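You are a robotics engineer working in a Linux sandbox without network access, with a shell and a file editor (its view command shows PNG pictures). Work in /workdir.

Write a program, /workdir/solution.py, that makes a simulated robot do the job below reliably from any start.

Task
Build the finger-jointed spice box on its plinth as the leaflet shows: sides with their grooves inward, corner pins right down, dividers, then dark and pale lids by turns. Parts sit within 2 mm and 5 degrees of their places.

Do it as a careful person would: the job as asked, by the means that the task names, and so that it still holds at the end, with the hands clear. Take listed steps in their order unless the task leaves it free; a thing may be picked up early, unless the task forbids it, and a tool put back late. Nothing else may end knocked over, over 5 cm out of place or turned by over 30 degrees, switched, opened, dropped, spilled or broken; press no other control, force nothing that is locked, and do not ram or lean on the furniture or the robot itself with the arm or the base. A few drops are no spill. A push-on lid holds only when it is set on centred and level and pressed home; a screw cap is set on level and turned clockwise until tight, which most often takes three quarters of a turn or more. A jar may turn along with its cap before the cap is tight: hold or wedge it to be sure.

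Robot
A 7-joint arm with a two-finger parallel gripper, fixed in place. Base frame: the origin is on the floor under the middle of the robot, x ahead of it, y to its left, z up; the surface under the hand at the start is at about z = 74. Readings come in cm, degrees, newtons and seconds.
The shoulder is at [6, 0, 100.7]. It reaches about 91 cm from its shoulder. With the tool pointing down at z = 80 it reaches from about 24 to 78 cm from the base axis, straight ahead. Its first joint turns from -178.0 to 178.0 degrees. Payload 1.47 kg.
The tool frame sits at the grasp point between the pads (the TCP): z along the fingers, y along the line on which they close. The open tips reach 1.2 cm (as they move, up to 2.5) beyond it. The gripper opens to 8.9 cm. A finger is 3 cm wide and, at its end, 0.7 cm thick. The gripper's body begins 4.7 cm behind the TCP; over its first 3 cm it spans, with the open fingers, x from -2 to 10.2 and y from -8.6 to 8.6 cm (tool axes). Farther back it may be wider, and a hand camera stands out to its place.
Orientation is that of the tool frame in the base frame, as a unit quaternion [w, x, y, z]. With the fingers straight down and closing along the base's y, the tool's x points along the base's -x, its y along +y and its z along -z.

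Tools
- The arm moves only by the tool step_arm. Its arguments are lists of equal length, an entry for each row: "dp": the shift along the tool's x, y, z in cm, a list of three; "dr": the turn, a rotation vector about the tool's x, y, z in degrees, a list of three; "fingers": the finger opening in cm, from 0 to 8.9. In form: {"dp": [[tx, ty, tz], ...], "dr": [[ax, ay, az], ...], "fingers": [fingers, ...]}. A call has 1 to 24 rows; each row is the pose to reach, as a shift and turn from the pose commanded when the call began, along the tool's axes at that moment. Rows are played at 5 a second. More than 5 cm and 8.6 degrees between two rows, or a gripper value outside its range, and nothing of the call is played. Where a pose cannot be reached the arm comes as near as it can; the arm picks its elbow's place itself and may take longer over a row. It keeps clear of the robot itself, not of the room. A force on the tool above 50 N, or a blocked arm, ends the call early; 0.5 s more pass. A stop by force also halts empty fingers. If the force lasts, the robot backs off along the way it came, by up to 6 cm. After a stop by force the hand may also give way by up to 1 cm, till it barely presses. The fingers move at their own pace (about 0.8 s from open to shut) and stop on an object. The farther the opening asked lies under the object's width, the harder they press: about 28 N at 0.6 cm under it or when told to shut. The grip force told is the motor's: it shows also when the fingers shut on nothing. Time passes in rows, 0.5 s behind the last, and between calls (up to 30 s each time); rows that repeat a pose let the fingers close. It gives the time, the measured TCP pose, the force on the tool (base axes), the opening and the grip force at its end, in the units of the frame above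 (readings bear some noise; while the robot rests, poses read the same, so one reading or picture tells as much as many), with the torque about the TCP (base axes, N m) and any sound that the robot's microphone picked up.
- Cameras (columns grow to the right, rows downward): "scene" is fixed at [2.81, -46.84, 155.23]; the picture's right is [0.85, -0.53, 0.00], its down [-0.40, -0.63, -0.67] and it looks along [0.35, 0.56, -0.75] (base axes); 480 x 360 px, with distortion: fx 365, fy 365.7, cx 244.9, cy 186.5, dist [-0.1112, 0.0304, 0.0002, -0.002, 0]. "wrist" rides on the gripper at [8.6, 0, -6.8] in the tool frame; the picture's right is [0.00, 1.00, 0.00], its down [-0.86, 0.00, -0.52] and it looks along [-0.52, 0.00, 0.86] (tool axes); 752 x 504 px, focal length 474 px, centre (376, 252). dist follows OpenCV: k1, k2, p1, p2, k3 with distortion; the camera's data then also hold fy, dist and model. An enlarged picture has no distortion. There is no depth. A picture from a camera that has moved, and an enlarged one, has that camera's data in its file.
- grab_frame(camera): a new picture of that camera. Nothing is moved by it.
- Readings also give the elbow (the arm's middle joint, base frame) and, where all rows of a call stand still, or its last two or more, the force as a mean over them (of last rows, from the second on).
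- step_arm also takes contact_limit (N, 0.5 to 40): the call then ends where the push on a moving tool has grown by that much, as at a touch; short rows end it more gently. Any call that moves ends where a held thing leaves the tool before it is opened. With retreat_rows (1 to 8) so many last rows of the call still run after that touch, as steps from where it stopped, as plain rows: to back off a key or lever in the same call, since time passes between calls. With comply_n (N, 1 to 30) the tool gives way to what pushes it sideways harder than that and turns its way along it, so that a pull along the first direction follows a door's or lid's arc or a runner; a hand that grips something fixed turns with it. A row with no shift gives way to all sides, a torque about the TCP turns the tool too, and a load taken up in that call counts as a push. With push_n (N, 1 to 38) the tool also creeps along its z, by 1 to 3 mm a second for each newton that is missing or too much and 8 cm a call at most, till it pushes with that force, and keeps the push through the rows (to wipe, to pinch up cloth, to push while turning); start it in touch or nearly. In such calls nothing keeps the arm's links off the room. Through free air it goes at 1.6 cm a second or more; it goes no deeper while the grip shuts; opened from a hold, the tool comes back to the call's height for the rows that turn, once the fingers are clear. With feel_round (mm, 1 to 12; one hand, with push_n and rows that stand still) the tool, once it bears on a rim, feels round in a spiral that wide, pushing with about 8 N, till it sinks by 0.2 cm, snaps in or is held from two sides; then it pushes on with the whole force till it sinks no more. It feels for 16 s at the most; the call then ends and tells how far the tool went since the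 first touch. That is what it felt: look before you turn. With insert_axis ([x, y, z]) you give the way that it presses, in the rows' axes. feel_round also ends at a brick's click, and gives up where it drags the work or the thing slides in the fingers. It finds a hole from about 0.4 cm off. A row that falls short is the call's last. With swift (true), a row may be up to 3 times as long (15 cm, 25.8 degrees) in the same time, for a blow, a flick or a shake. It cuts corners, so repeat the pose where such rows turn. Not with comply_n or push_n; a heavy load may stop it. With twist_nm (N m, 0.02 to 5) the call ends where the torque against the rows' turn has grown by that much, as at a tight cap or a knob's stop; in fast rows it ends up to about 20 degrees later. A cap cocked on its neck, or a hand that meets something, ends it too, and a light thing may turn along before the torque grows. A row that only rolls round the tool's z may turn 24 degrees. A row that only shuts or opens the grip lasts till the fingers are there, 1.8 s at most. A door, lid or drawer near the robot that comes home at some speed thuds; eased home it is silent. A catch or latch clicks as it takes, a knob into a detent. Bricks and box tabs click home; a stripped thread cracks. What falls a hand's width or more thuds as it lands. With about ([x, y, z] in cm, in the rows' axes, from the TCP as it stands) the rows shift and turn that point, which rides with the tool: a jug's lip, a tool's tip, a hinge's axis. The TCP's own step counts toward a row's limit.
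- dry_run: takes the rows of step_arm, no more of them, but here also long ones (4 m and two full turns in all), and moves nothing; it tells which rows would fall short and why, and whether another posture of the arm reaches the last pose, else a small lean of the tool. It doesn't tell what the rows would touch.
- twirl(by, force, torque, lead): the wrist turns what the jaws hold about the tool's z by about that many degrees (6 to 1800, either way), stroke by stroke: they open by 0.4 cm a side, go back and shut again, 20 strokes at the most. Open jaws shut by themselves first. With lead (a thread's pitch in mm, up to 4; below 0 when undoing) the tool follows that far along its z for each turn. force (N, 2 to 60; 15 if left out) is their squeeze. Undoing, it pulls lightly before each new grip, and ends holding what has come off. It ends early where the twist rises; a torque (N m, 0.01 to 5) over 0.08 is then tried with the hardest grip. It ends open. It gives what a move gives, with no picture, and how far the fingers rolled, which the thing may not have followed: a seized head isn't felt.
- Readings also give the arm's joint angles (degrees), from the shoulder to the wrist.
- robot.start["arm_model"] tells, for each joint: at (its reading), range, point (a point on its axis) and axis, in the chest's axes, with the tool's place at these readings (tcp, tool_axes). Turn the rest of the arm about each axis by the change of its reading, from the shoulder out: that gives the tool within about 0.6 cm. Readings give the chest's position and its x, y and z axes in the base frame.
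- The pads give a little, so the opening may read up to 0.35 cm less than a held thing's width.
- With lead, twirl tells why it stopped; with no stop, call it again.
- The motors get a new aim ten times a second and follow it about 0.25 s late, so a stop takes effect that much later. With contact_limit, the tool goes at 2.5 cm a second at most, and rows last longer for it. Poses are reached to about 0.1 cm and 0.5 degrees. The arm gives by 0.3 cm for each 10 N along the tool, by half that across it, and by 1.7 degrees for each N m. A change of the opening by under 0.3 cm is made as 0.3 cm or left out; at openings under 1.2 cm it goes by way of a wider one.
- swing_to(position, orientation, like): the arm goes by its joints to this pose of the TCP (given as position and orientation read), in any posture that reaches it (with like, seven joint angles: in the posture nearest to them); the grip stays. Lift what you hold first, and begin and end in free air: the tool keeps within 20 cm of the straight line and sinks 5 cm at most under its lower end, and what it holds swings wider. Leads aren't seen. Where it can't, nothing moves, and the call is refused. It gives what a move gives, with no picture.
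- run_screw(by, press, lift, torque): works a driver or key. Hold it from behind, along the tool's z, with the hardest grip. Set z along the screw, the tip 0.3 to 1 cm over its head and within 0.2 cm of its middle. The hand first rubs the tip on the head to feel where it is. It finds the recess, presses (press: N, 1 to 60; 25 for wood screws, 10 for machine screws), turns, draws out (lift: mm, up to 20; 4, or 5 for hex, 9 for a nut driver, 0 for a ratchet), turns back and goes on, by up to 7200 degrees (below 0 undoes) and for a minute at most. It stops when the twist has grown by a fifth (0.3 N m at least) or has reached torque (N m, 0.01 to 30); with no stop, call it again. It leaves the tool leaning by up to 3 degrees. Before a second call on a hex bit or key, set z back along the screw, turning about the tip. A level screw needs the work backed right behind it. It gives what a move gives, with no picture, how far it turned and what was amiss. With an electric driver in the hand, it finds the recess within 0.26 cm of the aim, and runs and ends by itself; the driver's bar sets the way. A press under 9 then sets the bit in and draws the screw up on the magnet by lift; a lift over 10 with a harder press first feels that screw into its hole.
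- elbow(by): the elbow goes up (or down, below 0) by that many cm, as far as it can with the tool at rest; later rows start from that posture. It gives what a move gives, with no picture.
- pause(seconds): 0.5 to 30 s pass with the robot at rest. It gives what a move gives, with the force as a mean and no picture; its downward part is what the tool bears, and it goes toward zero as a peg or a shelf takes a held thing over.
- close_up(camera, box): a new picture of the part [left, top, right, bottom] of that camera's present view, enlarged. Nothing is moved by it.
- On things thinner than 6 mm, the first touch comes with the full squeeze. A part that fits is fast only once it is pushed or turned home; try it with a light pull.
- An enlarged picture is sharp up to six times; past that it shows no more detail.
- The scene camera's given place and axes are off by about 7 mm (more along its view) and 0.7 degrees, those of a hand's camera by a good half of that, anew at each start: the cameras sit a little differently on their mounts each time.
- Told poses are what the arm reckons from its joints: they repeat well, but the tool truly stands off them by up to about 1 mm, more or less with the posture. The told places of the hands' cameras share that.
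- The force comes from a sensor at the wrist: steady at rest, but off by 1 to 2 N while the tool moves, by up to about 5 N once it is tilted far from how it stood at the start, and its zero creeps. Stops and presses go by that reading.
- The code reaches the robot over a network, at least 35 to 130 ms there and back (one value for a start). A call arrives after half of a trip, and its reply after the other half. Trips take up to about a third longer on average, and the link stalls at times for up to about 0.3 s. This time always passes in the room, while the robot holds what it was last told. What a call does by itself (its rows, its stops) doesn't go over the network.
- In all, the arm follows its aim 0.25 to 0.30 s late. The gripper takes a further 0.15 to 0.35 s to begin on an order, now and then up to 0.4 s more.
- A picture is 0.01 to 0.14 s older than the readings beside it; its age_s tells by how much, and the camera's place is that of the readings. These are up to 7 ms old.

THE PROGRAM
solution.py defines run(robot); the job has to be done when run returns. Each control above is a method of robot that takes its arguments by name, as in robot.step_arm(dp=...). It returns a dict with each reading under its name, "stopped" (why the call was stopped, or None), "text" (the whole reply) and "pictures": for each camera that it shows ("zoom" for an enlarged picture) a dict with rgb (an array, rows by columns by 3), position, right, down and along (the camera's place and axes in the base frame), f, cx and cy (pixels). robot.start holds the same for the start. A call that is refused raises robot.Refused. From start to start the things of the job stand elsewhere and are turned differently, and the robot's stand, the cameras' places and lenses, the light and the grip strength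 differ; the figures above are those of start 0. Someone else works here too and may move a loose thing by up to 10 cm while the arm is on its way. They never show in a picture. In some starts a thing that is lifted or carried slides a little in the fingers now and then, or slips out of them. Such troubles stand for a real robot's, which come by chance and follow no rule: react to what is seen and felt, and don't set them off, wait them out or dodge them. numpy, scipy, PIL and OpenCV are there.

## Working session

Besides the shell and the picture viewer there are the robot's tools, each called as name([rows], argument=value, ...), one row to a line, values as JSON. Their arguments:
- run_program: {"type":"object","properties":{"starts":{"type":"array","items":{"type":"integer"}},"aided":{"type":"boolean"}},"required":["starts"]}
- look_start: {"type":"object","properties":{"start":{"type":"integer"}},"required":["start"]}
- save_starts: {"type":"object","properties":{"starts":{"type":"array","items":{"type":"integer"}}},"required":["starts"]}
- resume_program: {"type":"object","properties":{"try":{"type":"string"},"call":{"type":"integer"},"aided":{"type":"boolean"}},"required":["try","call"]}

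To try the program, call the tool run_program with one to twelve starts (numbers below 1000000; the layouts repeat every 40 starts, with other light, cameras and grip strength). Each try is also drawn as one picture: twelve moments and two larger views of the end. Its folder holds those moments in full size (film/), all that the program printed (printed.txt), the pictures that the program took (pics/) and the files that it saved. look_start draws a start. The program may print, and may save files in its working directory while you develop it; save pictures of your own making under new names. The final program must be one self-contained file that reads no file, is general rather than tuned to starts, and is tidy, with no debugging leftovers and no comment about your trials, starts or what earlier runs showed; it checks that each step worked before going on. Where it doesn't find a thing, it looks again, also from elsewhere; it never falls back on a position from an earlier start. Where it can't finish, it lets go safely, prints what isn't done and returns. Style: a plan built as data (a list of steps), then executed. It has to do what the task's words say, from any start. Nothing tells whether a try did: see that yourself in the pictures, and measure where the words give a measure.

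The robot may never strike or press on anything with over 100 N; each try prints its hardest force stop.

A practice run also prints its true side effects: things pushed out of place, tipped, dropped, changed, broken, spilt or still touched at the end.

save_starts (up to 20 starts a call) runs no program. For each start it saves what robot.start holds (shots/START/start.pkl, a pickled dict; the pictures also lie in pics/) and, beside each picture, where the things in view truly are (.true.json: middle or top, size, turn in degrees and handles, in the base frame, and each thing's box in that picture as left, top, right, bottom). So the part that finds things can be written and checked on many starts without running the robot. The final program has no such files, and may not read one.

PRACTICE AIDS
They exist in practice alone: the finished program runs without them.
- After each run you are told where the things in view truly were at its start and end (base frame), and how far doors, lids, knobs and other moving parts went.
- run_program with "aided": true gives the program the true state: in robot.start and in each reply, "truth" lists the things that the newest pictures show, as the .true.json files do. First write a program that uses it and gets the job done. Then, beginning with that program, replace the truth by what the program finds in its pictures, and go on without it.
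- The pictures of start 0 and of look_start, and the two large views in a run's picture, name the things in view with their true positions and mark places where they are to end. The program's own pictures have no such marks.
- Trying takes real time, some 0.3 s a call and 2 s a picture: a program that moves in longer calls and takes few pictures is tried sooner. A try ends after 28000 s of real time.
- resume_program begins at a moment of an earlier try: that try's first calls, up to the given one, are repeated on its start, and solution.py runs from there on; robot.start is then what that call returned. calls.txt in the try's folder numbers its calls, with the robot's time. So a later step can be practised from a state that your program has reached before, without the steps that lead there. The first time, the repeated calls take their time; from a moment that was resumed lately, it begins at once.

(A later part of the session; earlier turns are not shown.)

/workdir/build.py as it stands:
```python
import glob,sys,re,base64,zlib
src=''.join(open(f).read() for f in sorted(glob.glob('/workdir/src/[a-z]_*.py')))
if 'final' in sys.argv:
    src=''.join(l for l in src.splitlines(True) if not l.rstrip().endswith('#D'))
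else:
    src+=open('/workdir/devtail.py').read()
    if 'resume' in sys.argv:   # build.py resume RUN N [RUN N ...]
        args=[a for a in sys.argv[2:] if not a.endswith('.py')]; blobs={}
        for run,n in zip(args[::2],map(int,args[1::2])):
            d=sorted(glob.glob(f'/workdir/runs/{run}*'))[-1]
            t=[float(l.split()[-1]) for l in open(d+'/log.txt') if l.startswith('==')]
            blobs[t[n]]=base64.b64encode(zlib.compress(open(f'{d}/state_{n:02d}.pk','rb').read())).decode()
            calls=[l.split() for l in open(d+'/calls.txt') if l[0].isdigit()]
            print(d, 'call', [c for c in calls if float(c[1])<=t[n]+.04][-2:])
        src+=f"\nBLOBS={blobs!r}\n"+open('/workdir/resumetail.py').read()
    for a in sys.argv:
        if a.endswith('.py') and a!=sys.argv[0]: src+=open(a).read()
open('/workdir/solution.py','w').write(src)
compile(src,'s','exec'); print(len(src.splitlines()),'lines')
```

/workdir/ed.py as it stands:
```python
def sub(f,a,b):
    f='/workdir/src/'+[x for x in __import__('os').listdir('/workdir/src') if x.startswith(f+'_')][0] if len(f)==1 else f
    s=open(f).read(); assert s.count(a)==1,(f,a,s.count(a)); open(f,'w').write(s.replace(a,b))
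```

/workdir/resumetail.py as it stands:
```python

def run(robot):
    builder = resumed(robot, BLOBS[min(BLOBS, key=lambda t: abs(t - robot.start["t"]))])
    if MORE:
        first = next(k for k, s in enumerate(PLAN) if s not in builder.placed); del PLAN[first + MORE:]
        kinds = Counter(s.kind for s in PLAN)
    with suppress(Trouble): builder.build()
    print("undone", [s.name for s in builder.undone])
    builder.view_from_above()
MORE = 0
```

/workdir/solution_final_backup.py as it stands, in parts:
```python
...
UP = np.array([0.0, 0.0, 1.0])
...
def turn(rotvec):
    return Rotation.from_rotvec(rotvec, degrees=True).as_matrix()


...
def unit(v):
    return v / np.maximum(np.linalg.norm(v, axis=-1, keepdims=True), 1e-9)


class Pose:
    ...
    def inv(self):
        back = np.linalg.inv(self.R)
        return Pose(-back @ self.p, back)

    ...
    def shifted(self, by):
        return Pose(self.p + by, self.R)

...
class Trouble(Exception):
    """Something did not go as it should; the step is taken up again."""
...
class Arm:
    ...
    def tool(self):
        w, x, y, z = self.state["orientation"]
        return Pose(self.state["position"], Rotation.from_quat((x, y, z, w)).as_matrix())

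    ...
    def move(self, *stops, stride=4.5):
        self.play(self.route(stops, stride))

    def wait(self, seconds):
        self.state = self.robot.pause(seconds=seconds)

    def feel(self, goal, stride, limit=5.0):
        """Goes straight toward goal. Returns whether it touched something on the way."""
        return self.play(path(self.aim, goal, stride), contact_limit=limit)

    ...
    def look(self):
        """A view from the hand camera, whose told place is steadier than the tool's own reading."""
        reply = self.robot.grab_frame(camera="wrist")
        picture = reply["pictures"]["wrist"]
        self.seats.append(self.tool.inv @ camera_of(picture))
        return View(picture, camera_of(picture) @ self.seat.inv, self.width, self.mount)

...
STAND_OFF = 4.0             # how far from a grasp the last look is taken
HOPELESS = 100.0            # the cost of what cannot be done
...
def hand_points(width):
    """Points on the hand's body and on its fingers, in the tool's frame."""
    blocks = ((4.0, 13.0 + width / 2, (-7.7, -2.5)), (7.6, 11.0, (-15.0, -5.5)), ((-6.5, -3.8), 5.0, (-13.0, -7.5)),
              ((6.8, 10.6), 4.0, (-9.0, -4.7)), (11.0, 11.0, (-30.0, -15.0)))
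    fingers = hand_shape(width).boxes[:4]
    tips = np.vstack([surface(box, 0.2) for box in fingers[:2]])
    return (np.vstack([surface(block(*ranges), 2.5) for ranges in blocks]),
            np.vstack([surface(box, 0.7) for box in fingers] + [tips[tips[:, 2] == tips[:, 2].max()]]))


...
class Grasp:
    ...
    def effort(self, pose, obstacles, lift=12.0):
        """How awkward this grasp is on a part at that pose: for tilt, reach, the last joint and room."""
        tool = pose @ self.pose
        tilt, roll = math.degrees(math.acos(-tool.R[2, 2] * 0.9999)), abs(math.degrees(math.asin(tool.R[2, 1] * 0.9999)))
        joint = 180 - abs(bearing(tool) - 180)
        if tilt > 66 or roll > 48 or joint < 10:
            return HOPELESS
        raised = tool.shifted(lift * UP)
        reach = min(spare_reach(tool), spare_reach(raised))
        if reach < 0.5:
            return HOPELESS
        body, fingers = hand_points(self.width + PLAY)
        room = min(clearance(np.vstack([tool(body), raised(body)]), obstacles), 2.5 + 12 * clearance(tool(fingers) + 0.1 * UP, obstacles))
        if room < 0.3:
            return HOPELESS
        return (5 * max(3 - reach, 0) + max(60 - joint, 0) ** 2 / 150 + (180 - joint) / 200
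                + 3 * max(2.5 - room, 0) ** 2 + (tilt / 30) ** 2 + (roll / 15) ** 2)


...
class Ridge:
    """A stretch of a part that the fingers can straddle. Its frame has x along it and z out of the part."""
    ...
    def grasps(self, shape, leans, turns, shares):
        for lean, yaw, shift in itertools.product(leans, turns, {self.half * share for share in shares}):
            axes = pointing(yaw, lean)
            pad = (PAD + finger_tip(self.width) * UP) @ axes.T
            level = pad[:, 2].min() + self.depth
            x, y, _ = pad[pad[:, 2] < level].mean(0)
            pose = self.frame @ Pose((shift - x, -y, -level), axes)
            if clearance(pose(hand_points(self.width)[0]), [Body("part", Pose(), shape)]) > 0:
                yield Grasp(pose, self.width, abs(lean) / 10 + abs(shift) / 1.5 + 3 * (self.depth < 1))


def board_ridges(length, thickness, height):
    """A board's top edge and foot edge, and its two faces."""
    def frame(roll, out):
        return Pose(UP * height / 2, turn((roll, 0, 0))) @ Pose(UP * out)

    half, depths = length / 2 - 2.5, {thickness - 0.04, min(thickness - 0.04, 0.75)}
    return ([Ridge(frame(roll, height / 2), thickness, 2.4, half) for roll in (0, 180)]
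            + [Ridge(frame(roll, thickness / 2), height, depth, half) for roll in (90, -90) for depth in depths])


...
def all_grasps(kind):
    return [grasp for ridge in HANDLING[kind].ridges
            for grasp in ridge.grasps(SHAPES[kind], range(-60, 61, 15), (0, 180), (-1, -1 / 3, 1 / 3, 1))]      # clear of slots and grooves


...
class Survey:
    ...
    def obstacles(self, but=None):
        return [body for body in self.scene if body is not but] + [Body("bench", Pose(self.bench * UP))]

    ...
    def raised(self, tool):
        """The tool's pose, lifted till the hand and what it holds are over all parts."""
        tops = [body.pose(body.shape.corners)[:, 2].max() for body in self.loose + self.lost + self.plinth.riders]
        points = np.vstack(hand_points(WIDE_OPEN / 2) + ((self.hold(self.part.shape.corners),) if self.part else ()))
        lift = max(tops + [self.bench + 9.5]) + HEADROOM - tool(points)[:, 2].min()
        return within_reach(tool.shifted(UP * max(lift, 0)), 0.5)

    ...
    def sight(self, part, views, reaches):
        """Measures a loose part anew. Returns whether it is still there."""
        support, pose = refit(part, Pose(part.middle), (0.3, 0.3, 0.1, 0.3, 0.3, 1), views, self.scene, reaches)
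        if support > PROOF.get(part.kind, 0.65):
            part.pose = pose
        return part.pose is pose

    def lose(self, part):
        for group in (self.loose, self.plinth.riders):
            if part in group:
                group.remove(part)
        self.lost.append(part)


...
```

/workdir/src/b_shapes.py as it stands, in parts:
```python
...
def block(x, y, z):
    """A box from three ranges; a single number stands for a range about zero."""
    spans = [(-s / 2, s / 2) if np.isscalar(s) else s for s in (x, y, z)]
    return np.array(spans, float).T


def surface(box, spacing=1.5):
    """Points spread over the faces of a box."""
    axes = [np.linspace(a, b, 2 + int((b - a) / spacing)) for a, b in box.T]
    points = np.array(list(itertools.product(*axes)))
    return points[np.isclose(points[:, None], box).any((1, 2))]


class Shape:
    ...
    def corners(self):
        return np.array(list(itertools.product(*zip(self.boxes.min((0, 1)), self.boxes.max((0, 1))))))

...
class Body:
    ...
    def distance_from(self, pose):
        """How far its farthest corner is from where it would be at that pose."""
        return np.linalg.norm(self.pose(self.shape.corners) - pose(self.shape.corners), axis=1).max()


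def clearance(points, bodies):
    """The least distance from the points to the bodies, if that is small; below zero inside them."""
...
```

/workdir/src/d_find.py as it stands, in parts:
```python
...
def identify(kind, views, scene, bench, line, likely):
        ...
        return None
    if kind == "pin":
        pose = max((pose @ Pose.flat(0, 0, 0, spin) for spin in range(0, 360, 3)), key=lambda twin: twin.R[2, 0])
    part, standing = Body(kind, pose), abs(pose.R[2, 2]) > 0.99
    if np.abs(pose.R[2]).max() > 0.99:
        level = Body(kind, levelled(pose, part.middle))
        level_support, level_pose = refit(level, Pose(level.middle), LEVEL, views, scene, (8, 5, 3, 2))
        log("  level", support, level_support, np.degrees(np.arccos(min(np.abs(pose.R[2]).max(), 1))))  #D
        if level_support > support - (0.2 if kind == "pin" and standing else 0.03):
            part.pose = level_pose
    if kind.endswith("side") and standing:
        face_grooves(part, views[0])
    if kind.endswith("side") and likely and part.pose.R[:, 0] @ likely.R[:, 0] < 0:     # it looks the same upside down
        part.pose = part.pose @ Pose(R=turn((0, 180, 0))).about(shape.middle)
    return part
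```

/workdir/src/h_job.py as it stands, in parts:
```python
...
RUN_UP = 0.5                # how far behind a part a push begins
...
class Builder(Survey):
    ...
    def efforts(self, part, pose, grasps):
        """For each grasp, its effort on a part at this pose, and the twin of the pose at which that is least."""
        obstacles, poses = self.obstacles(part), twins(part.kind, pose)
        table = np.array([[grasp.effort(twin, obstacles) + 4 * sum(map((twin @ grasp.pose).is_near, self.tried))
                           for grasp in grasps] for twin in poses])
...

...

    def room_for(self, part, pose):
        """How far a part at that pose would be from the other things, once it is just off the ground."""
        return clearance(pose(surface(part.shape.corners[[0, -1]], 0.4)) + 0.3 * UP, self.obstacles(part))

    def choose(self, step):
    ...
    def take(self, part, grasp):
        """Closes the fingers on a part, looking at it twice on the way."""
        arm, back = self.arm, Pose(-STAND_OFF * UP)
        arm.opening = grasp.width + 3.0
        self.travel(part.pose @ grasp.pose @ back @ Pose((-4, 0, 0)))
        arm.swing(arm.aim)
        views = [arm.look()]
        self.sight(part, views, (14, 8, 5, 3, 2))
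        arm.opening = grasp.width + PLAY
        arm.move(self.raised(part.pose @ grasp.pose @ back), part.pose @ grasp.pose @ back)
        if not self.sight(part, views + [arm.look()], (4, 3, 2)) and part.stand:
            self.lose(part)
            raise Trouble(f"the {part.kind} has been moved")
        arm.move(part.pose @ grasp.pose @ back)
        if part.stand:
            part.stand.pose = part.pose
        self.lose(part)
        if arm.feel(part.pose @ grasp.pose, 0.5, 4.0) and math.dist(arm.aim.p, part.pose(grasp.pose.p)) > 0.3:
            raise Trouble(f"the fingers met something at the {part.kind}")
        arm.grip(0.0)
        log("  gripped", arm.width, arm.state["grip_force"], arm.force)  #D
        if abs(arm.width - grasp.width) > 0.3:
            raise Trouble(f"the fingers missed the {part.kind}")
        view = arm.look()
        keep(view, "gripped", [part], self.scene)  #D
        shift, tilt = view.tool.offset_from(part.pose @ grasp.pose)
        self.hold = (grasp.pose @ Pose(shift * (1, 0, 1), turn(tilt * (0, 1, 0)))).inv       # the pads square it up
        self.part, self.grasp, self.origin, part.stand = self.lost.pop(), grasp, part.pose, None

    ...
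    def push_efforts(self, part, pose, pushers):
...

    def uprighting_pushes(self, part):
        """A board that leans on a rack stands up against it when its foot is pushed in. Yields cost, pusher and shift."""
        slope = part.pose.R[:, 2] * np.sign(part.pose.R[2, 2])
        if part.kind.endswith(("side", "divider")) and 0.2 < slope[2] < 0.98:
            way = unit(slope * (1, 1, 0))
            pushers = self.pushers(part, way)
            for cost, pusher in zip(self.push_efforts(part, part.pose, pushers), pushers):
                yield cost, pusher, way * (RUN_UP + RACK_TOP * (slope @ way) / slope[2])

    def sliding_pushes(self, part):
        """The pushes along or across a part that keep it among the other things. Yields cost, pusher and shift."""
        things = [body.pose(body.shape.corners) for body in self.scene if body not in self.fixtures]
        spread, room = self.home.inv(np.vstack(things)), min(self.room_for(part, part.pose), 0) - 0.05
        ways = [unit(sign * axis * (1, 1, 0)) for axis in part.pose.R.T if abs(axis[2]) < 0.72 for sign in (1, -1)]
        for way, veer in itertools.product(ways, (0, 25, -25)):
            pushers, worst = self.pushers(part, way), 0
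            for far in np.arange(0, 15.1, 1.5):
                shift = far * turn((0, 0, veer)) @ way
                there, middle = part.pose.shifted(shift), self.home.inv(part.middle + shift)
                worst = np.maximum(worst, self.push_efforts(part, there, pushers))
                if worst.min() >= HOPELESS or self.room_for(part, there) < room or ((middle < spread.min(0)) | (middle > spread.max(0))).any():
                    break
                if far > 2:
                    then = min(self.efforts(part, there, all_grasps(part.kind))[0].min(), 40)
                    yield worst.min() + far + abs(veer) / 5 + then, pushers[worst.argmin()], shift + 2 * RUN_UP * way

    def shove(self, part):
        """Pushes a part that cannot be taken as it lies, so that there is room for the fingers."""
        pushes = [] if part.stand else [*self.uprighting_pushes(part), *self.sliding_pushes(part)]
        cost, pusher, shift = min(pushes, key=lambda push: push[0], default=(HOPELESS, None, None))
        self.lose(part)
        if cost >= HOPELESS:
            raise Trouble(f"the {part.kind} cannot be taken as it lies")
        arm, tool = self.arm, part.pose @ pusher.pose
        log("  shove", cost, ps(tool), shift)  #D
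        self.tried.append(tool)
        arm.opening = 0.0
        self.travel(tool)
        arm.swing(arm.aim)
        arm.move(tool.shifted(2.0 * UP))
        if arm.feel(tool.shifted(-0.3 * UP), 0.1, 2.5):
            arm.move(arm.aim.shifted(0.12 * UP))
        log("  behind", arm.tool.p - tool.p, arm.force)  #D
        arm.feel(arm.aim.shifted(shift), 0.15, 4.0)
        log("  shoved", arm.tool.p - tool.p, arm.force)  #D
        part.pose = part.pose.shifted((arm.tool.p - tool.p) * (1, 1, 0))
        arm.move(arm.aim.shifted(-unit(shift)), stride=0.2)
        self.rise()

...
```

```bash
cd /workdir && rm -rf src_v3 && cp -r src src_v3 && cat > p1.py <<'EOF'
from ed import sub
# 1
sub('h', '''        if arm.feel(tool.shifted(-0.3 * UP), 0.1, 2.5):
            arm.move(arm.aim.shifted(0.12 * UP))
''', '''        touched = arm.feel(tool.shifted(-0.3 * UP), 0.1, 2.5)
        arm.move(arm.aim.shifted(0.12 * UP) if touched else tool)
''')
# 2
sub('h', '''    def room_for(self, part, pose):
        """How far a part at that pose would be from the other things, once it is just off the ground."""
        return clearance(pose(surface(part.shape.corners[[0, -1]], 0.4)) + 0.3 * UP, self.obstacles(part))
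''', '''    def room_for(self, part, pose, inset=0.0):
        """How far a part at that pose would be from the other things, once it is just off the ground."""
        core = part.shape.middle + block(*np.maximum(part.shape.size - 2 * inset, 0))
        return clearance(pose(surface(core, 0.4)) + 0.3 * UP, self.obstacles(part))
''')
sub('h', '''        spread, room = self.home.inv(np.vstack(things)), min(self.room_for(part, part.pose), 0) - 0.05
        ways = [unit(sign * axis * (1, 1, 0)) for axis in part.pose.R.T if abs(axis[2]) < 0.72 for sign in (1, -1)]
        for way, veer in itertools.product(ways, (0, 25, -25)):
            pushers, worst = self.pushers(part, way), 0
            for far in np.arange(0, 15.1, 1.5):
                shift = far * turn((0, 0, veer)) @ way
                there, middle = part.pose.shifted(shift), self.home.inv(part.middle + shift)
                worst = np.maximum(worst, self.push_efforts(part, there, pushers))
                if worst.min() >= HOPELESS or self.room_for(part, there) < room or ((middle < spread.min(0)) | (middle > spread.max(0))).any():
                    break
                if far > 2:
                    then = min(self.efforts(part, there, all_grasps(part.kind))[0].min(), 40)
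                    yield worst.min() + far + abs(veer) / 5 + then, pushers[worst.argmin()], shift + 2 * RUN_UP * way
''', '''        spread, room = self.home.inv(np.vstack(things)), min(self.room_for(part, part.pose, 0.6), 0) - 0.05
        for way in [unit(sign * axis * (1, 1, 0)) for axis in part.pose.R.T if abs(axis[2]) < 0.72 for sign in (1, -1)]:
            pushers, worst = self.pushers(part, way), 0
            for far in np.arange(0, 15.1, 1.5):
                there, middle = part.pose.shifted(far * way), self.home.inv(part.middle + far * way)
                worst = np.maximum(worst, self.push_efforts(part, there, pushers))
                outside = ((middle < spread.min(0)) | (middle > spread.max(0)))[:2].any()
                if worst.min() >= HOPELESS or outside or self.room_for(part, there, 0.6) < room:
                    break
                if far > 2:
                    then = min(self.efforts(part, there, all_grasps(part.kind))[0].min(), 40)
                    yield worst.min() + far + then, pushers[worst.argmin()], (far + 2 * RUN_UP) * way
''')
# 3
sub('h', '0.2 < slope[2] < 0.98', '0.35 < slope[2] < 0.98')
# 4
sub('d', '''        if level_support > support - (0.2 if kind == "pin" and standing else 0.03):
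''', '''        lying = abs(pose.R[2, 1]) > 0.99 and part.distance_from(level.pose) < 0.3
        if level_support > support - (0.2 if (standing if kind == "pin" else lying) else 0.03):
''')
# 5
sub('f', '''    blocks = ((4.0, 13.0 + width / 2, (-7.7, -2.5)), (7.6, 11.0, (-15.0, -5.5)), ((-6.5, -3.8), 5.0, (-13.0, -7.5)),
              ((6.8, 10.6), 4.0, (-9.0, -4.7)), (11.0, 11.0, (-30.0, -15.0)))
''', '''    blocks = ((4.0, 13.0 + width / 2, (-7.7, -2.5)), (7.6, 11.0, (-15.0, -5.5)), ((-6.5, -3.8), 5.0, (-13.0, -7.5)),
              (11.0, 11.0, (-30.0, -15.0)))
    camera = surface(block((6.8, 10.6), 4.0, (-9.0, -4.7)), 1.2)
''')
sub('f', '''np.vstack([surface(block(*ranges), 2.5) for ranges in blocks]),''', '''np.vstack([surface(block(*ranges), 2.5) for ranges in blocks] + [camera]),''')
sub('f', '''        room = min(clearance(np.vstack([tool(body), raised(body)]), obstacles), 2.5 + 12 * clearance(tool(fingers) + 0.1 * UP, obstacles))
''', '''        swept = np.vstack([tool(body), tool(body - STAND_OFF * UP), raised(body)])
        room = min(clearance(swept, obstacles), 2.5 + 12 * clearance(tool(fingers) + 0.1 * UP, obstacles))
''')
sub('h', '''        arm.move(self.raised(part.pose @ grasp.pose @ back), part.pose @ grasp.pose @ back)
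        if not self.sight(part, views + [arm.look()], (4, 3, 2)) and part.stand:
            self.lose(part)
            raise Trouble(f"the {part.kind} has been moved")
''', '''        arm.move(self.raised(part.pose @ grasp.pose @ back))
        blocked = arm.feel(part.pose @ grasp.pose @ back, 0.5, 8.0)
        arm.wait(0.5)
        if blocked or (not self.sight(part, views + [arm.look()], (4, 3, 2)) and part.stand):
            self.lose(part)
            raise Trouble(f"the {part.kind} is not where it was seen")
''')
# 6
sub('f', '''abs(shift) / 1.5 + 3 * (self.depth < 1))''', '''abs(shift) / 1.5 + 4 * max(1.5 - self.depth, 0))''')
sub('f', '''    return ([Ridge(frame(roll, height / 2), thickness, 2.4, half) for roll in (0, 180)]''', '''    return ([Ridge(frame(roll, height / 2), thickness, depth, half) for roll in (0, 180) for depth in (2.4, 1.2)]''')
EOF
python3 p1.py && python3 build.py && cat t29.py t46.py t45.py t47.py dev.py devtail.py inject.py
```

```text
1856 lines
from dev import *
for s in range(40):
    t=json.load(open(f'shots/{s}/pics/000_scene.true.json')); t=t if isinstance(t,list) else t['things']
    B=bodies_of(t); out=[]
    for b in B:
        if b.kind=='long divider' : pass
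        b.stand=Body(LOOKS[b.kind][0].stand,b.pose)
    order=list(HANDLING)
    for b in B:
        obst=[x for x in B if order.index(x.kind)>order.index(b.kind)]+[x.stand for x in B if x.stand.kind!='mat']+[Body('bench',Pose((0,0,74)))]
        G=seating_grasps(b.kind)
        c=[(min(g.effort(p,obst) for p in twins(b.kind,b.pose)[:2 if b.kind!='pin' else 12])+g.cost,g) for g in G]
        e,g=min(c,key=lambda x:x[0])
        if e>5: out.append(f"{b.kind} r={np.linalg.norm(b.pose.p[:2]-(6,0)):.0f} e={e:.1f} gc={g.cost:.1f}")
    print(s,len(B),*out,sep=' | ')
from t45 import *
import time
for c in CASES:
    b,part,V=stuck(*c); t=time.time()
    U=sorted(b.uprighting_pushes(part),key=lambda p:p[0]); P=sorted(b.sliding_pushes(part),key=lambda p:p[0]); print(c,time.time()-t, b.tried and len(b.tried))
    for c,p,sh in U[:3]+P[:5]: print('  ',round(c,1),ps(part.pose@p.pose),b.home.R.T@sh)
from dev import *
def stuck(run,n,f):
    b=state(run,n); V,kind,line,likely,S=kept_all(glob.glob(f'runs/{run}/{f}*')[0])
    b.lost=[]; b.loose=[p for p in b.loose if p.stand]
    part=identify(kind,V,b.scene,Body('bench',Pose(b.bench*UP)),line,likely); b.loose.append(part)
    return b,part,V
CASES=(('031_start101',17,'v097'),('031_start63',16,'v088'),('031_start104',6,'v048'))
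if __name__=='__main__':
  ims=[]
  for c in CASES:
    b,part,V=stuck(*c); C=part.pose(part.shape.corners)
    print(c,'z',(C[:,2]-b.bench).round(2),'home xy',b.home.inv(part.middle))
    for axis in (s*a for a in part.pose.R.T if abs(a[2])<.8 for s in (1,-1)):
        way=unit(axis*(1,1,0)); rear=C[np.argsort(C@way)[:4]]; r=rear.mean(0)
        d=cast(r,(r+way)[None],b.obstacles(part))[0]
        print('  axis',axis,'rear z',round(r[2]-b.bench,2),'cast',d,'1.8/tan',1.8/ (axis[2]/np.hypot(*axis[:2])))
    P=np.vstack([b.home.inv(x.pose(x.shape.corners)) for x in b.scene if x.kind not in('robot',)]); print('  bbox',P.min(0),P.max(0))
    for v in V[:2]:
        im=Image.fromarray(v.rgb); d=ImageDraw.Draw(im)
        for s in b.scene:
            if 'rack' in s.kind:
                q=v.project(s.pose(s.shape.corners[[1,3,7,5,1]])); d.line([tuple(x) for x in q+.5],fill='yellow')
        ims.append(im)
  sheet(ims)
from dev import *
ims=[]
for f in ['runs/033_start101/v018_examine.pk','runs/033_start101/v021_examine.pk']+sorted(glob.glob('runs/033_start63/v02[7-9]_examine.pk'))[:1]:
    views,kind,line,likely,B=kept_all(f); bench=pickle.load(open(f,'rb'))['bench']
    part=identify(kind,views,B,Body('bench',Pose((0,0,bench))),line,likely); print(f,'z',(part.pose(part.shape.corners)[:,2]-bench).round(2))
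    for v in views:
        c=v.project(part.middle); im=draw(v,[part],B,sc=2); ims.append(im.crop((int(c[0]*2)-190,int(c[1]*2)-190,int(c[0]*2)+190,int(c[1]*2)+190)))
sheet(ims,cols=4)
b=state('033_start101',12); 
for n in range(10,16):
    b=state('033_start101',n); print(n,[ (p.kind,p.pose.p) for p in b.lost+b.loose if not p.stand], b.arm.aim.p)
import pickle,glob,os,json,sys
exec(''.join(open(f).read() for f in sorted(glob.glob('/workdir/src/[a-z]_*.py'))))
def log(*a): print(*a)
def keep(*a): pass
from PIL import Image, ImageDraw
np.set_printoptions(precision=3,suppress=True,linewidth=170)
def tool_of(st):
    q=st['orientation']; return Pose(st['position'],Rotation.from_quat(list(q[1:])+[q[0]]).as_matrix())
def view_of(f,mount):
    r=pickle.load(open(f,'rb')); st=r.get('state',r); p=r['pictures'].get('wrist') or r['pictures']['zoom']
    v=View(p,tool_of(st),st['width'],mount); v.truth=r.get('truth'); v.name=os.path.basename(f); return v
def draw(view,bodies,scene=(),sc=1.0,reach=2):
    im=Image.fromarray(view.rgb).resize((int(752*sc),int(504*sc)),Image.LANCZOS); d=ImageDraw.Draw(im)
    for b in bodies:
        l=outline(b,view,list(dict.fromkeys(list(bodies)+list(scene))))
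        if not len(l.local): continue
        l.search(reach)
        for p,m,f,w in zip((l.pixels()+.5)*sc,l.misses(),l.found,l.weight):
            c=('lime' if w>.5 else 'cyan') if f and abs(m)<1.5 else 'red'
            d.rectangle([p[0]-.6,p[1]-.6,p[0]+.6,p[1]+.6],fill=c)
    d.text((3,3),getattr(view,'name',''),fill='yellow')
    return im
def sheet(ims,out='/workdir/pics/a.png',cols=2):
    w=max(i.width for i in ims);h=max(i.height for i in ims)
    M=Image.new('RGB',(w*cols,h*((len(ims)+cols-1)//cols)))
    for k,i in enumerate(ims): M.paste(i,((k%cols)*w,(k//cols)*h))
    M.save(out)
def ps(p): return f"{p.p} {rotvec(p.R)}"
KIND={'long finger-jointed side':'long side','short finger-jointed side':'short side','long divider':'long divider','cross divider':'cross divider','brass corner pin':'pin','walnut bay lid':'dark lid','pine bay lid':'pale lid'}
def bodies_of(truth):
    return [Body(KIND[t['name']],Pose.flat(t['centre'][0],t['centre'][1],t['foot_top_z'][0],t['yaw'])) for t in truth if t['name'] in KIND]
def slabs(B):
    return [Body('rack',b.pose,Shape().solid('dark',[block(30,8,(-.4,1.4)) if b.kind!='pin' else block(4,4,(-.6,3))])) for b in B if 'lid' not in b.kind]
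def fitted(s):
    p,R,L=pickle.load(open(f'runs/008_start{s}/fit.pk','rb'))
    return Body('mount',Pose(p,R),Shape()),[Body(k,Pose(a,b)) for k,a,b in L]
def _view(r,name=''):
    told=Pose(*r['told'])
    pic=dict(rgb=cv2.imdecode(r['rgb'],1),f=r['f'],cx=r['centre'][0]+.5,cy=r['centre'][1]+.5,position=told.p,right=told.R[:,0],down=told.R[:,1],along=told.R[:,2])
    v=View(pic,Pose(*r['tool']),1,Body('mount',Pose(*r['mount']),Shape())); v.hand.shape.boxes=r['hand']; v.name=name; v.truth=r.get('truth')
    return v
def kept(f):
    r=pickle.load(open(f,'rb')); B=[Body(b[0],Pose(b[1],b[2])) for b in r['bodies']]
    return _view(r,os.path.basename(f)),B[:r['n']],B
def kept_all(f):
    r=pickle.load(open(f,'rb')); B=[Body(b[0],Pose(b[1],b[2])) for b in r['bodies']]
    return [_view(v,f[5:]) for v in r['views']],r['kind'],r['line'],r['likely'] and Pose(*r['likely']),B
def state(run,n):
    import types
    f=sorted(glob.glob(f'runs/{run}*'))[-1]+f'/state_{n:02d}.pk'
    class U(pickle.Unpickler):
        def find_class(s,m,n): return globals()[n] if n in globals() and not m.startswith(('numpy','scipy')) else super().find_class(m,n)
    t,b=U(open(f,'rb')).load(); b.placed={PLAN[k]:p for k,p in b.placed.items()}
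    for x in b.scene+b.lost: x.shape=SHAPES[x.kind]
    return b


import pickle, time
np.set_printoptions(precision=2, suppress=True, linewidth=200)
_LOG = open("log.txt", "w"); _N = [0, 0]
def log(*a):
    print(*[round(float(x), 3) if isinstance(x, (float, np.floating)) else x for x in a], file=_LOG, flush=True)
def ps(p): return f"{p.p} {rotvec(p.R).round(1)}"
def _view(view):
    return dict(rgb=cv2.imencode(".png", view.rgb)[1], f=view.f, centre=view.centre, told=(view.told.p, view.told.R), tool=(view.tool.p, view.tool.R),
                mount=(view.mount.pose.p, view.mount.pose.R), hand=view.hand.shape.boxes, truth=getattr(view, "truth", None))
def keep(view, name, bodies, scene):
    _N[0] += 1
    every = list(dict.fromkeys(list(bodies) + list(scene)))
    pickle.dump(dict(_view(view), n=len(bodies), bodies=[(b.kind, b.pose.p, b.pose.R) for b in every]), open(f"v{_N[0]:03d}_{name}.pk", "wb"))
    log(f"      [v{_N[0]:03d}]")
def keep_all(views, name, kind, line, likely, survey):
    _N[0] += 1
    pickle.dump(dict(views=[_view(v) for v in views], kind=kind, line=line, likely=likely and (likely.p, likely.R), bench=survey.bench,
                     bodies=[(b.kind, b.pose.p, b.pose.R) for b in survey.scene]), open(f"v{_N[0]:03d}_{name}.pk", "wb"))
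    log(f"  examine {kind} {line[0]}      [v{_N[0]:03d}]")

import sys, types, base64, zlib
def _module():
    m = types.ModuleType(__name__); m.__dict__.update(_G); sys.modules[__name__] = m
_G = globals()
def dump(builder):
    _module(); arm = builder.arm; robot, state, placed = arm.robot, arm.state, builder.placed
    arm.robot = arm.state = None; builder.placed = {PLAN.index(s): p for s, p in placed.items()}
    pickle.dump((state["t"], builder), open(f"state_{_N[1]:02d}.pk", "wb")); log(f"  (state {_N[1]})"); _N[1] += 1
    arm.robot, arm.state, builder.placed = robot, state, placed
def resumed(robot, blob):
    _module(); t, builder = pickle.loads(zlib.decompress(base64.b64decode(blob)))
    builder.arm.robot, builder.arm.state = robot, robot.start
    builder.placed = {PLAN[k]: p for k, p in builder.placed.items()}
    for b in builder.scene + builder.lost: b.shape = SHAPES[b.kind]
    log("RESUMED", t, robot.start["t"])
    return builder

def _truth(kind):
    name = {"pin": "pin", "dark lid": "walnut bay", "pale lid": "pine bay", "long side": "long finger", "short side": "short finger"}.get(kind, kind)
    return [(x["centre"], x.get("yaw"), x.get("tilt")) for x in View.truth or [] if name in x["name"]]

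_take, _choose, _again, _build = Builder.take, Builder.choose, Builder.find_again, Builder.build
_S = dict(done=set(), rng=None)
CHANCE = {"long side": 0.35, "short side": 0.35, "pin": 0.3, "long divider": 1.0, "cross divider": 0.6, "dark lid": 0.3, "pale lid": 0.3}
def choose(self, step):
    _S["step"] = step
    return _choose(self, step)
def take(self, part, grasp):
    _take(self, part, grasp)
    step, arm = _S["step"], self.arm
    rng = _S["rng"] = _S["rng"] or np.random.default_rng(int(abs(self.home.p.sum()) * 1000))
    if step in _S["done"]: return
    _S["done"].add(step)
    if rng.random() > CHANCE[part.kind]: return
    top = self.raised(arm.aim); carry = rng.random() < 0.15
    if carry:
        self.rise(); end = self.raised(self.home @ step.seat @ self.hold.inv)
        poses = [self.raised(p) for p in arm.route([end], 4.2)]; n = int(rng.integers(0, max(len(poses) - 4, 1)))
        if n: arm.play(poses[:n])
        rest = poses[n:n + 5]
    else:
        poses = arm.route([top], 3.0); n = max(len(poses) - int(rng.integers(2, 5)), 1)
        arm.play(poses[:n]); rest = poses[n:]
    log("INJECT", part.kind, "carry" if carry else "lift", n)
    arm.opening = grasp.width + 0.6
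    arm.play(rest); arm.grip(0.0)
    raise Trouble("injected drop")
def find_again(self, part):
    _again(self, part); log("  truth", _truth(part.kind))
Builder.take, Builder.choose, Builder.find_again = take, choose, find_again

_advance = Builder.advance
def advance(self, step):
    _S["fails"] = _S.get("fails", 0)
    if _S["fails"] >= 3: raise SystemError
    try:
        _advance(self, step); _S["fails"] = 0
    except Trouble as t:
        if "cannot be taken" in str(t) or "to be seen" in str(t): _S["fails"] += 1
        raise
Builder.advance = advance
_run = run
def run(robot):
    try: _run(robot)
    except SystemError: print("gave up")
```

```bash
cd /workdir && export OMP_NUM_THREADS=1 && (timeout 550 python3 t29.py > o0.txt 2>&1 & timeout 550 python3 t47.py > o1.txt 2>&1; timeout 400 python3 t46.py > o8.txt 2>&1; wait); cat o0.txt; cat o1.txt | cut -c1-220; cat o8.txt | cut -c1-200
```

```text
0 | 16
1 | 16
2 | 16 | long divider r=77 e=6.0 gc=4.0
3 | 13
4 | 14
5 | 14 | long divider r=78 e=6.0 gc=4.0
6 | 16
7 | 16
8 | 16
9 | 16
10 | 16
11 | 16 | long divider r=79 e=6.0 gc=4.0
12 | 16
13 | 15 | long divider r=78 e=8.1 gc=5.0
14 | 16
15 | 15
16 | 16 | long divider r=79 e=11.3 gc=6.8
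17 | 16
18 | 14
19 | 16
20 | 11
21 | 16
22 | 16
23 | 16
24 | 16 | long divider r=79 e=7.1 gc=4.0
25 | 14
26 | 11
27 | 16
28 | 16 | long divider r=79 e=8.0 gc=5.0
29 | 15
30 | 16
31 | 16
32 | 16
33 | 16
34 | 16
35 | 16
36 | 16
37 | 14
38 | 16 | pale lid r=82 e=5.8 gc=4.0
39 | 15
  identify [(0.95, 0.79), (0.9, 0.79), (0.9, 0.79), (0.9, 0.79), (0.32, 0.18)]
  level 0.9468545081967213 0.8728751713807148 2.262396951838277
runs/033_start101/v018_examine.pk z [0.56 0.56 0.06 0.06 0.56 0.56 0.06 0.06]
  identify [(0.95, 0.78), (0.94, 0.78), (0.94, 0.78), (0.94, 0.78), (0.2, -0.12)]
  level 0.9451774781058668 0.8189632288730997 3.277355586333134
runs/033_start101/v021_examine.pk z [0.54 0.54 0.04 0.04 0.54 0.54 0.04 0.04]
  identify [(0.82, 0.47), (0.82, 0.46), (0.82, 0.47), (0.83, 0.45), (0.29, 0.17)]
runs/033_start63/v027_examine.pk z [ 0.45  2.13 -0.03  1.65  0.48  2.15  0.    1.68]
10 [('cross divider', array([29.961, -8.502, 74.228]))] [27.094 -4.963 88.407]
11 [('cross divider', array([ 31.364, -18.637,  74.342]))] [ 28.635 -10.171  87.908]
12 [('cross divider', array([34.456, -3.697, 79.949]))] [39.888 -6.312 82.348]
13 [('cross divider', array([34.372, -3.623, 79.801]))] [ 34.617 -12.976  92.547]
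14 [('cross divider', array([34.368, -3.605, 79.8  ]))] [ 34.27  -12.83   92.489]
15 [('cross divider', array([34.731, -8.41 , 74.538]))] [34.596 -2.811 84.179]
  identify [(0.95, 0.65), (0.95, 0.65), (0.95, 0.65), (0.95, 0.65), (0.95, 0.65)]
('031_start101', 17, 'v097') 2.4611423015594482 []
   4.1 [27.933 -8.669 76.542] [-179.99    -1.907    0.   ] [ 0.069 -3.026 -0.   ]
   5.9 [27.752 -8.673 76.844] [178.293   1.889 -23.473] [ 0.069 -3.026 -0.   ]
   14.0 [27.933 -8.669 76.542] [   1.907 -179.99    -0.   ] [ 0.069 -3.026 -0.   ]
   47.1 [36.712 -8.483 79.734] [-179.99    -1.907    0.   ] [-0.091  3.999  0.   ]
   48.6 [36.712 -8.483 79.734] [-179.99    -1.907    0.   ] [-0.126  5.499  0.   ]
  identify [(0.9, 0.77), (0.9, 0.77), (0.9, 0.77), (0.9, 0.77), (0.9, 0.77)]
('031_start63', 16, 'v088') 1.417252779006958 []
   4.2 [61.059 39.753 76.581] [179.781   8.884   0.   ] [-0.416  4.309  0.   ]
   5.9 [61.239 39.771 76.882] [-177.515   -8.772  -23.37 ] [-0.416  4.309  0.   ]
   8.2 [60.895 39.737 76.99 ] [-172.257   -8.512  -46.156] [-0.416  4.309  0.   ]
   47.2 [52.611 38.916 78.58 ] [179.781   8.884   0.   ] [ 0.385 -3.981 -0.   ]
   48.7 [52.611 38.916 78.58 ] [179.781   8.884   0.   ] [ 0.529 -5.474 -0.   ]
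   50.2 [52.611 38.916 78.58 ] [179.781   8.884   0.   ] [ 0.673 -6.968 -0.   ]
   51.7 [52.611 38.916 78.58 ] [179.781   8.884   0.   ] [ 0.818 -8.461 -0.   ]
  identify [(0.95, 0.77), (0.95, 0.77), (0.95, 0.77), (0.95, 0.77), (0.95, 0.77)]
  level 0.9548591881858777 0.9510340469687246 0.625035159753513
('031_start104', 6, 'v048') 4.128593683242798 6
   47.2 [ 6.363 48.512 77.128] [ -68.182 -166.587    0.   ] [-4.    -0.034  0.   ]
   47.4 [26.542 28.67  77.128] [ -68.182 -166.587    0.   ] [ 4.     0.034 -0.   ]
   48.8 [ 6.363 48.512 77.128] [ -68.182 -166.587    0.   ] [-5.5   -0.047  0.   ]
   48.9 [26.542 28.67  77.128] [ -68.182 -166.587    0.   ] [ 5.5    0.047 -0.   ]
   50.4 [26.542 28.67  77.128] [ -68.182 -166.587    0.   ] [ 7.     0.059 -0.   ]
```

```bash
cd /workdir && python3 build.py inject.py
```

```text
1905 lines
```

run_program(starts=[101,104,63,64], aided=true)

```text
start 101: the program ran to its end; ended at 1832 s after 976 calls; force stops 0; side effects: none; picture: runs/034_start101/film.png
truly, at the start (base frame, cm): long finger-jointed side middle [45.1, 47.1, 77.4], turned 85.0 degrees; short finger-jointed side middle [33.7, 48.1, 77.4], turned 85.0 degrees; long finger-jointed side middle [50.7, 46.7, 77.4], turned 85.0 degrees; short finger-jointed side middle [39.4, 47.6, 77.4], turned 85.0 degrees; long divider middle [56.2, 46.2, 76.7], turned -95.0 degrees; cross divider middle [34.7, -8.4, 77.1], turned -89.0 degrees; cross divider middle [39.5, -8.3, 77.1], turned -89.0 degrees; cross divider middle [44.3, -8.2, 77.1], turned -89.0 degrees; brass corner pin middle [29.9, -25.5, 78.8], turned -86.0 degrees; brass corner pin middle [34.7, -25.2, 78.8], turned -86.0 degrees; brass corner pin middle [30.2,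 -30.3, 78.8], turned -86.0 degrees; brass corner pin middle [35.0, -30.0, 78.8], turned -86.0 degrees; walnut bay lid middle [64.2, -7.4, 75.6], turned -92.0 degrees; pine bay lid middle [53.9, -8.5, 75.6], turned -76.0 degrees; walnut bay lid middle [43.7, -24.9, 75.6], turned 88.0 degrees; pine bay lid middle [62.1, -22.7, 75.6], turned -1.0 degrees
truly, at the end (base frame, cm): long finger-jointed side middle [52.7, 15.2, 79.3], turned 90.0 degrees; short finger-jointed side middle [46.8, 26.7, 79.3], turned 180.0 degrees; long finger-jointed side middle [40.9, 15.2, 79.3], turned -90.0 degrees; short finger-jointed side middle [46.8, 3.8, 79.3], turned 0.0 degrees; cross divider middle [46.8, 15.3, 79.5], turned 0.0 degrees; cross divider middle [46.8, 20.7, 79.5], turned 0.0 degrees; cross divider middle [46.9, 9.7, 79.5], turned 180.0 degrees; brass corner pin middle [41.0, 3.8, 79.6], turned -31.0 degrees; brass corner pin middle [52.7, 26.7, 79.7], turned -27.0 degrees; brass corner pin middle [40.9, 26.7, 79.6], turned 0.0 degrees; brass corner pin middle [52.7, 3.8, 79.7], turned -31.0 degrees; walnut bay lid middle [46.8, 12.5, 83.3], turned -1.0 degrees; pine bay lid middle [46.8, 18.0, 83.3], turned 0.0 degrees; walnut bay lid middle [46.8, 23.5, 83.3], turned 180.0 degrees; pine bay lid middle [46.8, 7.0, 83.3], turned 0.0 degrees; walnut plinth middle [46.8, 15.2, 75.8], turned -90.0 degrees
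right short side: injected drop
right short side: the side does not slide in
long divider: injected drop
cross divider 1: injected drop
cross divider 2: injected drop
cross divider 3: injected drop
pale lid on bay 2: injected drop
pale lid on bay 4: injected drop
the box is built

start 104: the program ran to its end; ended at 2847 s after 1272 calls; force stops 0; side effects: none; picture: runs/034_start104/film.png
truly, at the start (base frame, cm): long finger-jointed side middle [3.8, 71.1, 77.4], turned 133.0 degrees; short finger-jointed side middle [-4.6, 63.4, 77.4], turned 133.0 degrees; long finger-jointed side middle [8.0, 75.0, 77.4], turned 133.0 degrees; short finger-jointed side middle [-0.4, 67.2, 77.4], turned 133.0 degrees; long divider middle [12.0, 78.7, 76.7], turned -47.0 degrees; cross divider middle [33.7, 21.4, 77.1], turned -50.0 degrees; cross divider middle [37.3, 24.5, 77.1], turned -50.0 degrees; cross divider middle [41.0, 27.6, 77.1], turned -50.0 degrees; brass corner pin middle [44.7, 10.6, 78.8], turned -44.0 degrees; brass corner pin middle [48.0, 14.0, 78.8], turned -44.0 degrees; brass corner pin middle [48.1, 7.3, 78.8], turned -44.0 degrees; brass corner pin middle [51.5, 10.7, 78.8], turned -44.0 degrees; walnut bay lid middle [54.5, 36.5, 75.6], turned -54.0 degrees; pine bay lid middle [45.8, 33.9, 75.6], turned -43.0 degrees; walnut bay lid middle [56.7, 20.3, 75.6], turned 158.0 degrees; pine bay lid middle [69.7, 32.9, 75.6], turned -137.0 degrees
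truly, at the end (base frame, cm): long finger-jointed side middle [30.0, 51.7, 79.3], turned 135.0 degrees; short finger-jointed side middle [33.9, 39.3, 79.3], turned 45.0 degrees; long finger-jointed side middle [21.6, 43.3, 79.3], turned -45.0 degrees; short finger-jointed side middle [17.7, 55.6, 79.3], turned -135.0 degrees; cross divider middle [29.7, 43.6, 79.5], turned 45.0 degrees; cross divider middle [25.8, 47.5, 79.5], turned 45.0 degrees; brass corner pin middle [29.7, 35.2, 79.6], turned -34.0 degrees; brass corner pin middle [13.5, 51.4, 79.7], turned 4.0 degrees; brass corner pin middle [38.1, 43.5, 79.7], turned 104.0 degrees; brass corner pin middle [21.9, 59.7, 79.7], turned 47.0 degrees; walnut bay lid middle [27.6, 45.6, 83.6], turned 43.0 degrees; pine bay lid middle [23.8, 49.5, 83.3], turned 45.0 degrees; walnut bay lid middle [19.9, 53.3, 83.3], turned -135.0 degrees; pine bay lid middle [31.6, 41.6, 83.3], turned -135.0 degrees; walnut plinth middle [25.8, 47.4, 75.8], turned -45.0 degrees; small slotted board middle [37.3, 24.4, 74.9], turned -50.0 degrees
near long side: stopped in row 3: the held thing left the tool; the commanded pose is now the measured one
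right short side: stopped in row 4: the held thing left the tool; the commanded pose is now the measured one
corner pin 1: injected drop
long divider: injected drop
cross divider 1: injected drop
the box is built

start 63: the program ran to its end; ended at 2713 s after 1291 calls; force stops 0; side effects: none; picture: runs/034_start63/film.png
truly, at the start (base frame, cm): long finger-jointed side middle [41.9, 37.9, 77.4], turned 95.0 degrees; short finger-jointed side middle [30.5, 36.8, 77.4], turned 95.0 degrees; long finger-jointed side middle [47.5, 38.4, 77.4], turned 95.0 degrees; short finger-jointed side middle [36.2, 37.4, 77.4], turned 95.0 degrees; long divider middle [53.0, 39.0, 76.7], turned -85.0 degrees; cross divider middle [25.3, -20.8, 77.1], turned -76.0 degrees; cross divider middle [30.0, -19.6, 77.1], turned -76.0 degrees; cross divider middle [34.6, -18.5, 77.1], turned -76.0 degrees; walnut bay lid middle [54.7, -18.4, 75.6], turned -80.0 degrees; pine bay lid middle [45.9, -18.5, 75.6], turned -85.0 degrees; walnut bay lid middle [44.0, -34.7, 75.6], turned -91.0 degrees; pine bay lid middle [60.3, -37.0, 75.6], turned 113.0 degrees; walnut plinth middle [41.8, 5.3, 75.8], turned -90.0 degrees; leaflet middle [71.5, -2.7, 87.3], turned -95.0 degrees; small slotted board middle [30.0, -19.6, 74.9], turned -76.0 degrees
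truly, at the end (base frame, cm): long finger-jointed side middle [47.7, 5.3, 79.3], turned 90.0 degrees; short finger-jointed side middle [41.8, -6.2, 79.3], turned 0.0 degrees; long finger-jointed side middle [35.9, 5.3, 79.3], turned -90.0 degrees; short finger-jointed side middle [41.8, 16.8, 79.3], turned -180.0 degrees; cross divider middle [41.8, 5.3, 79.5], turned 0.0 degrees; cross divider middle [41.8, 10.8, 79.5], turned 0.0 degrees; cross divider middle [41.7, -0.1, 79.6], turned 0.0 degrees; brass corner pin middle [35.9, -6.1, 79.6], turned -42.0 degrees; brass corner pin middle [47.7, -6.1, 79.6], turned -41.0 degrees; brass corner pin middle [35.8, 16.8, 79.6], turned -4.0 degrees; brass corner pin middle [47.7, 16.8, 79.6], turned -11.0 degrees; walnut bay lid middle [41.8, 2.6, 83.3], turned 1.0 degrees; pine bay lid middle [41.9, -2.9, 83.3], turned -1.0 degrees; walnut bay lid middle [41.8, 13.6, 83.3], turned 0.0 degrees; pine bay lid middle [41.8, 8.1, 83.3], turned 180.0 degrees; walnut plinth middle [41.8, 5.3, 75.8], turned -90.0 degrees
near long side: injected drop
near long side: the fingers missed the long side
near long side: the fingers missed the long side
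near long side: the fingers missed the long side
right short side: injected drop
right short side: stopped in row 5: the held thing left the tool; the commanded pose is now the measured one
long divider: injected drop
cross divider 1: injected drop
cross divider 1: the fingers missed the cross divider
cross divider 1: the cross divider does not go into its stand
cross divider 2: injected drop
cross divider 2: stopped in row 6: the held thing left the tool; the commanded pose is now the measured one
pale lid on bay 4: injected drop
the box is built

start 64: the program ran to its end; ended at 2857 s after 1223 calls; force stops 1, the hardest at 50 N; side effects: none; picture: runs/034_start64/film.png
truly, at the start (base frame, cm): long finger-jointed side middle [3.8, 71.1, 77.4], turned 133.0 degrees; short finger-jointed side middle [-4.6, 63.4, 77.4], turned 133.0 degrees; long finger-jointed side middle [8.0, 75.0, 77.4], turned 133.0 degrees; short finger-jointed side middle [-0.4, 67.2, 77.4], turned 133.0 degrees; long divider middle [12.0, 78.7, 76.7], turned -47.0 degrees; cross divider middle [33.7, 21.4, 77.1], turned -50.0 degrees; cross divider middle [37.3, 24.5, 77.1], turned -50.0 degrees; cross divider middle [41.0, 27.6, 77.1], turned -50.0 degrees; brass corner pin middle [44.7, 10.6, 78.8], turned -44.0 degrees; brass corner pin middle [48.0, 14.0, 78.8], turned -44.0 degrees; brass corner pin middle [48.1, 7.3, 78.8], turned -44.0 degrees; brass corner pin middle [51.5, 10.7, 78.8], turned -44.0 degrees; walnut bay lid middle [54.5, 36.5, 75.6], turned -54.0 degrees; pine bay lid middle [45.8, 33.9, 75.6], turned -43.0 degrees; walnut bay lid middle [56.7, 20.3, 75.6], turned 158.0 degrees; pine bay lid middle [69.7, 32.9, 75.6], turned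 -137.0 degrees
truly, at the end (base frame, cm): long finger-jointed side middle [30.0, 51.7, 79.3], turned 135.0 degrees; short finger-jointed side middle [34.0, 39.4, 79.3], turned 45.0 degrees; cross divider middle [36.0, 23.6, 76.0], turned -50.0 degrees; cross divider middle [39.3, 26.9, 77.1], turned -50.0 degrees; walnut bay lid middle [54.5, 36.5, 75.6], turned -54.0 degrees; pine bay lid middle [47.2, 35.0, 75.6], turned -49.0 degrees; walnut bay lid middle [56.7, 20.3, 75.6], turned 158.0 degrees; pine bay lid middle [69.7, 32.9, 75.6], turned -137.0 degrees; small slotted board middle [39.7, 26.6, 74.9], turned -50.0 degrees; drilled pin block middle [48.0, 10.7, 75.8], turned -44.0 degrees; walnut plinth middle [25.8, 47.4, 75.8], turned -45.0 degrees; leaflet middle [47.9, 67.6, 87.3], turned -39.0 degrees
far long side: injected drop
left short side: injected drop
left short side: the short side is not where it was seen
right short side: injected drop
corner pin 1: injected drop
corner pin 3: injected drop
corner pin 4: injected drop
long divider: injected drop
cross divider 1: injected drop
cross divider 2: the fingers met something at the cross divider
cross divider 2: the fingers met something at the cross divider
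cross divider 2: the fingers met something at the cross divider
cross divider 2: the fingers met something at the cross divider
cross divider 2: the fingers met something at the cross divider
cross divider 2: stopped in row 1: the force on the tool passed its limit at 50 N (the readings are from after the stop); the commanded pose is now the measured one
cross divider 2: the fingers met something at the cross divider
cross divider 2: the fingers met something at the cross divider
cross divider 2: the fingers met something at the cross divider
cross divider 2: given up
not done: cross divider 2, cross divider 3, dark lid on bay 1, pale lid on bay 2, dark lid on bay 3, pale lid on bay 4
```

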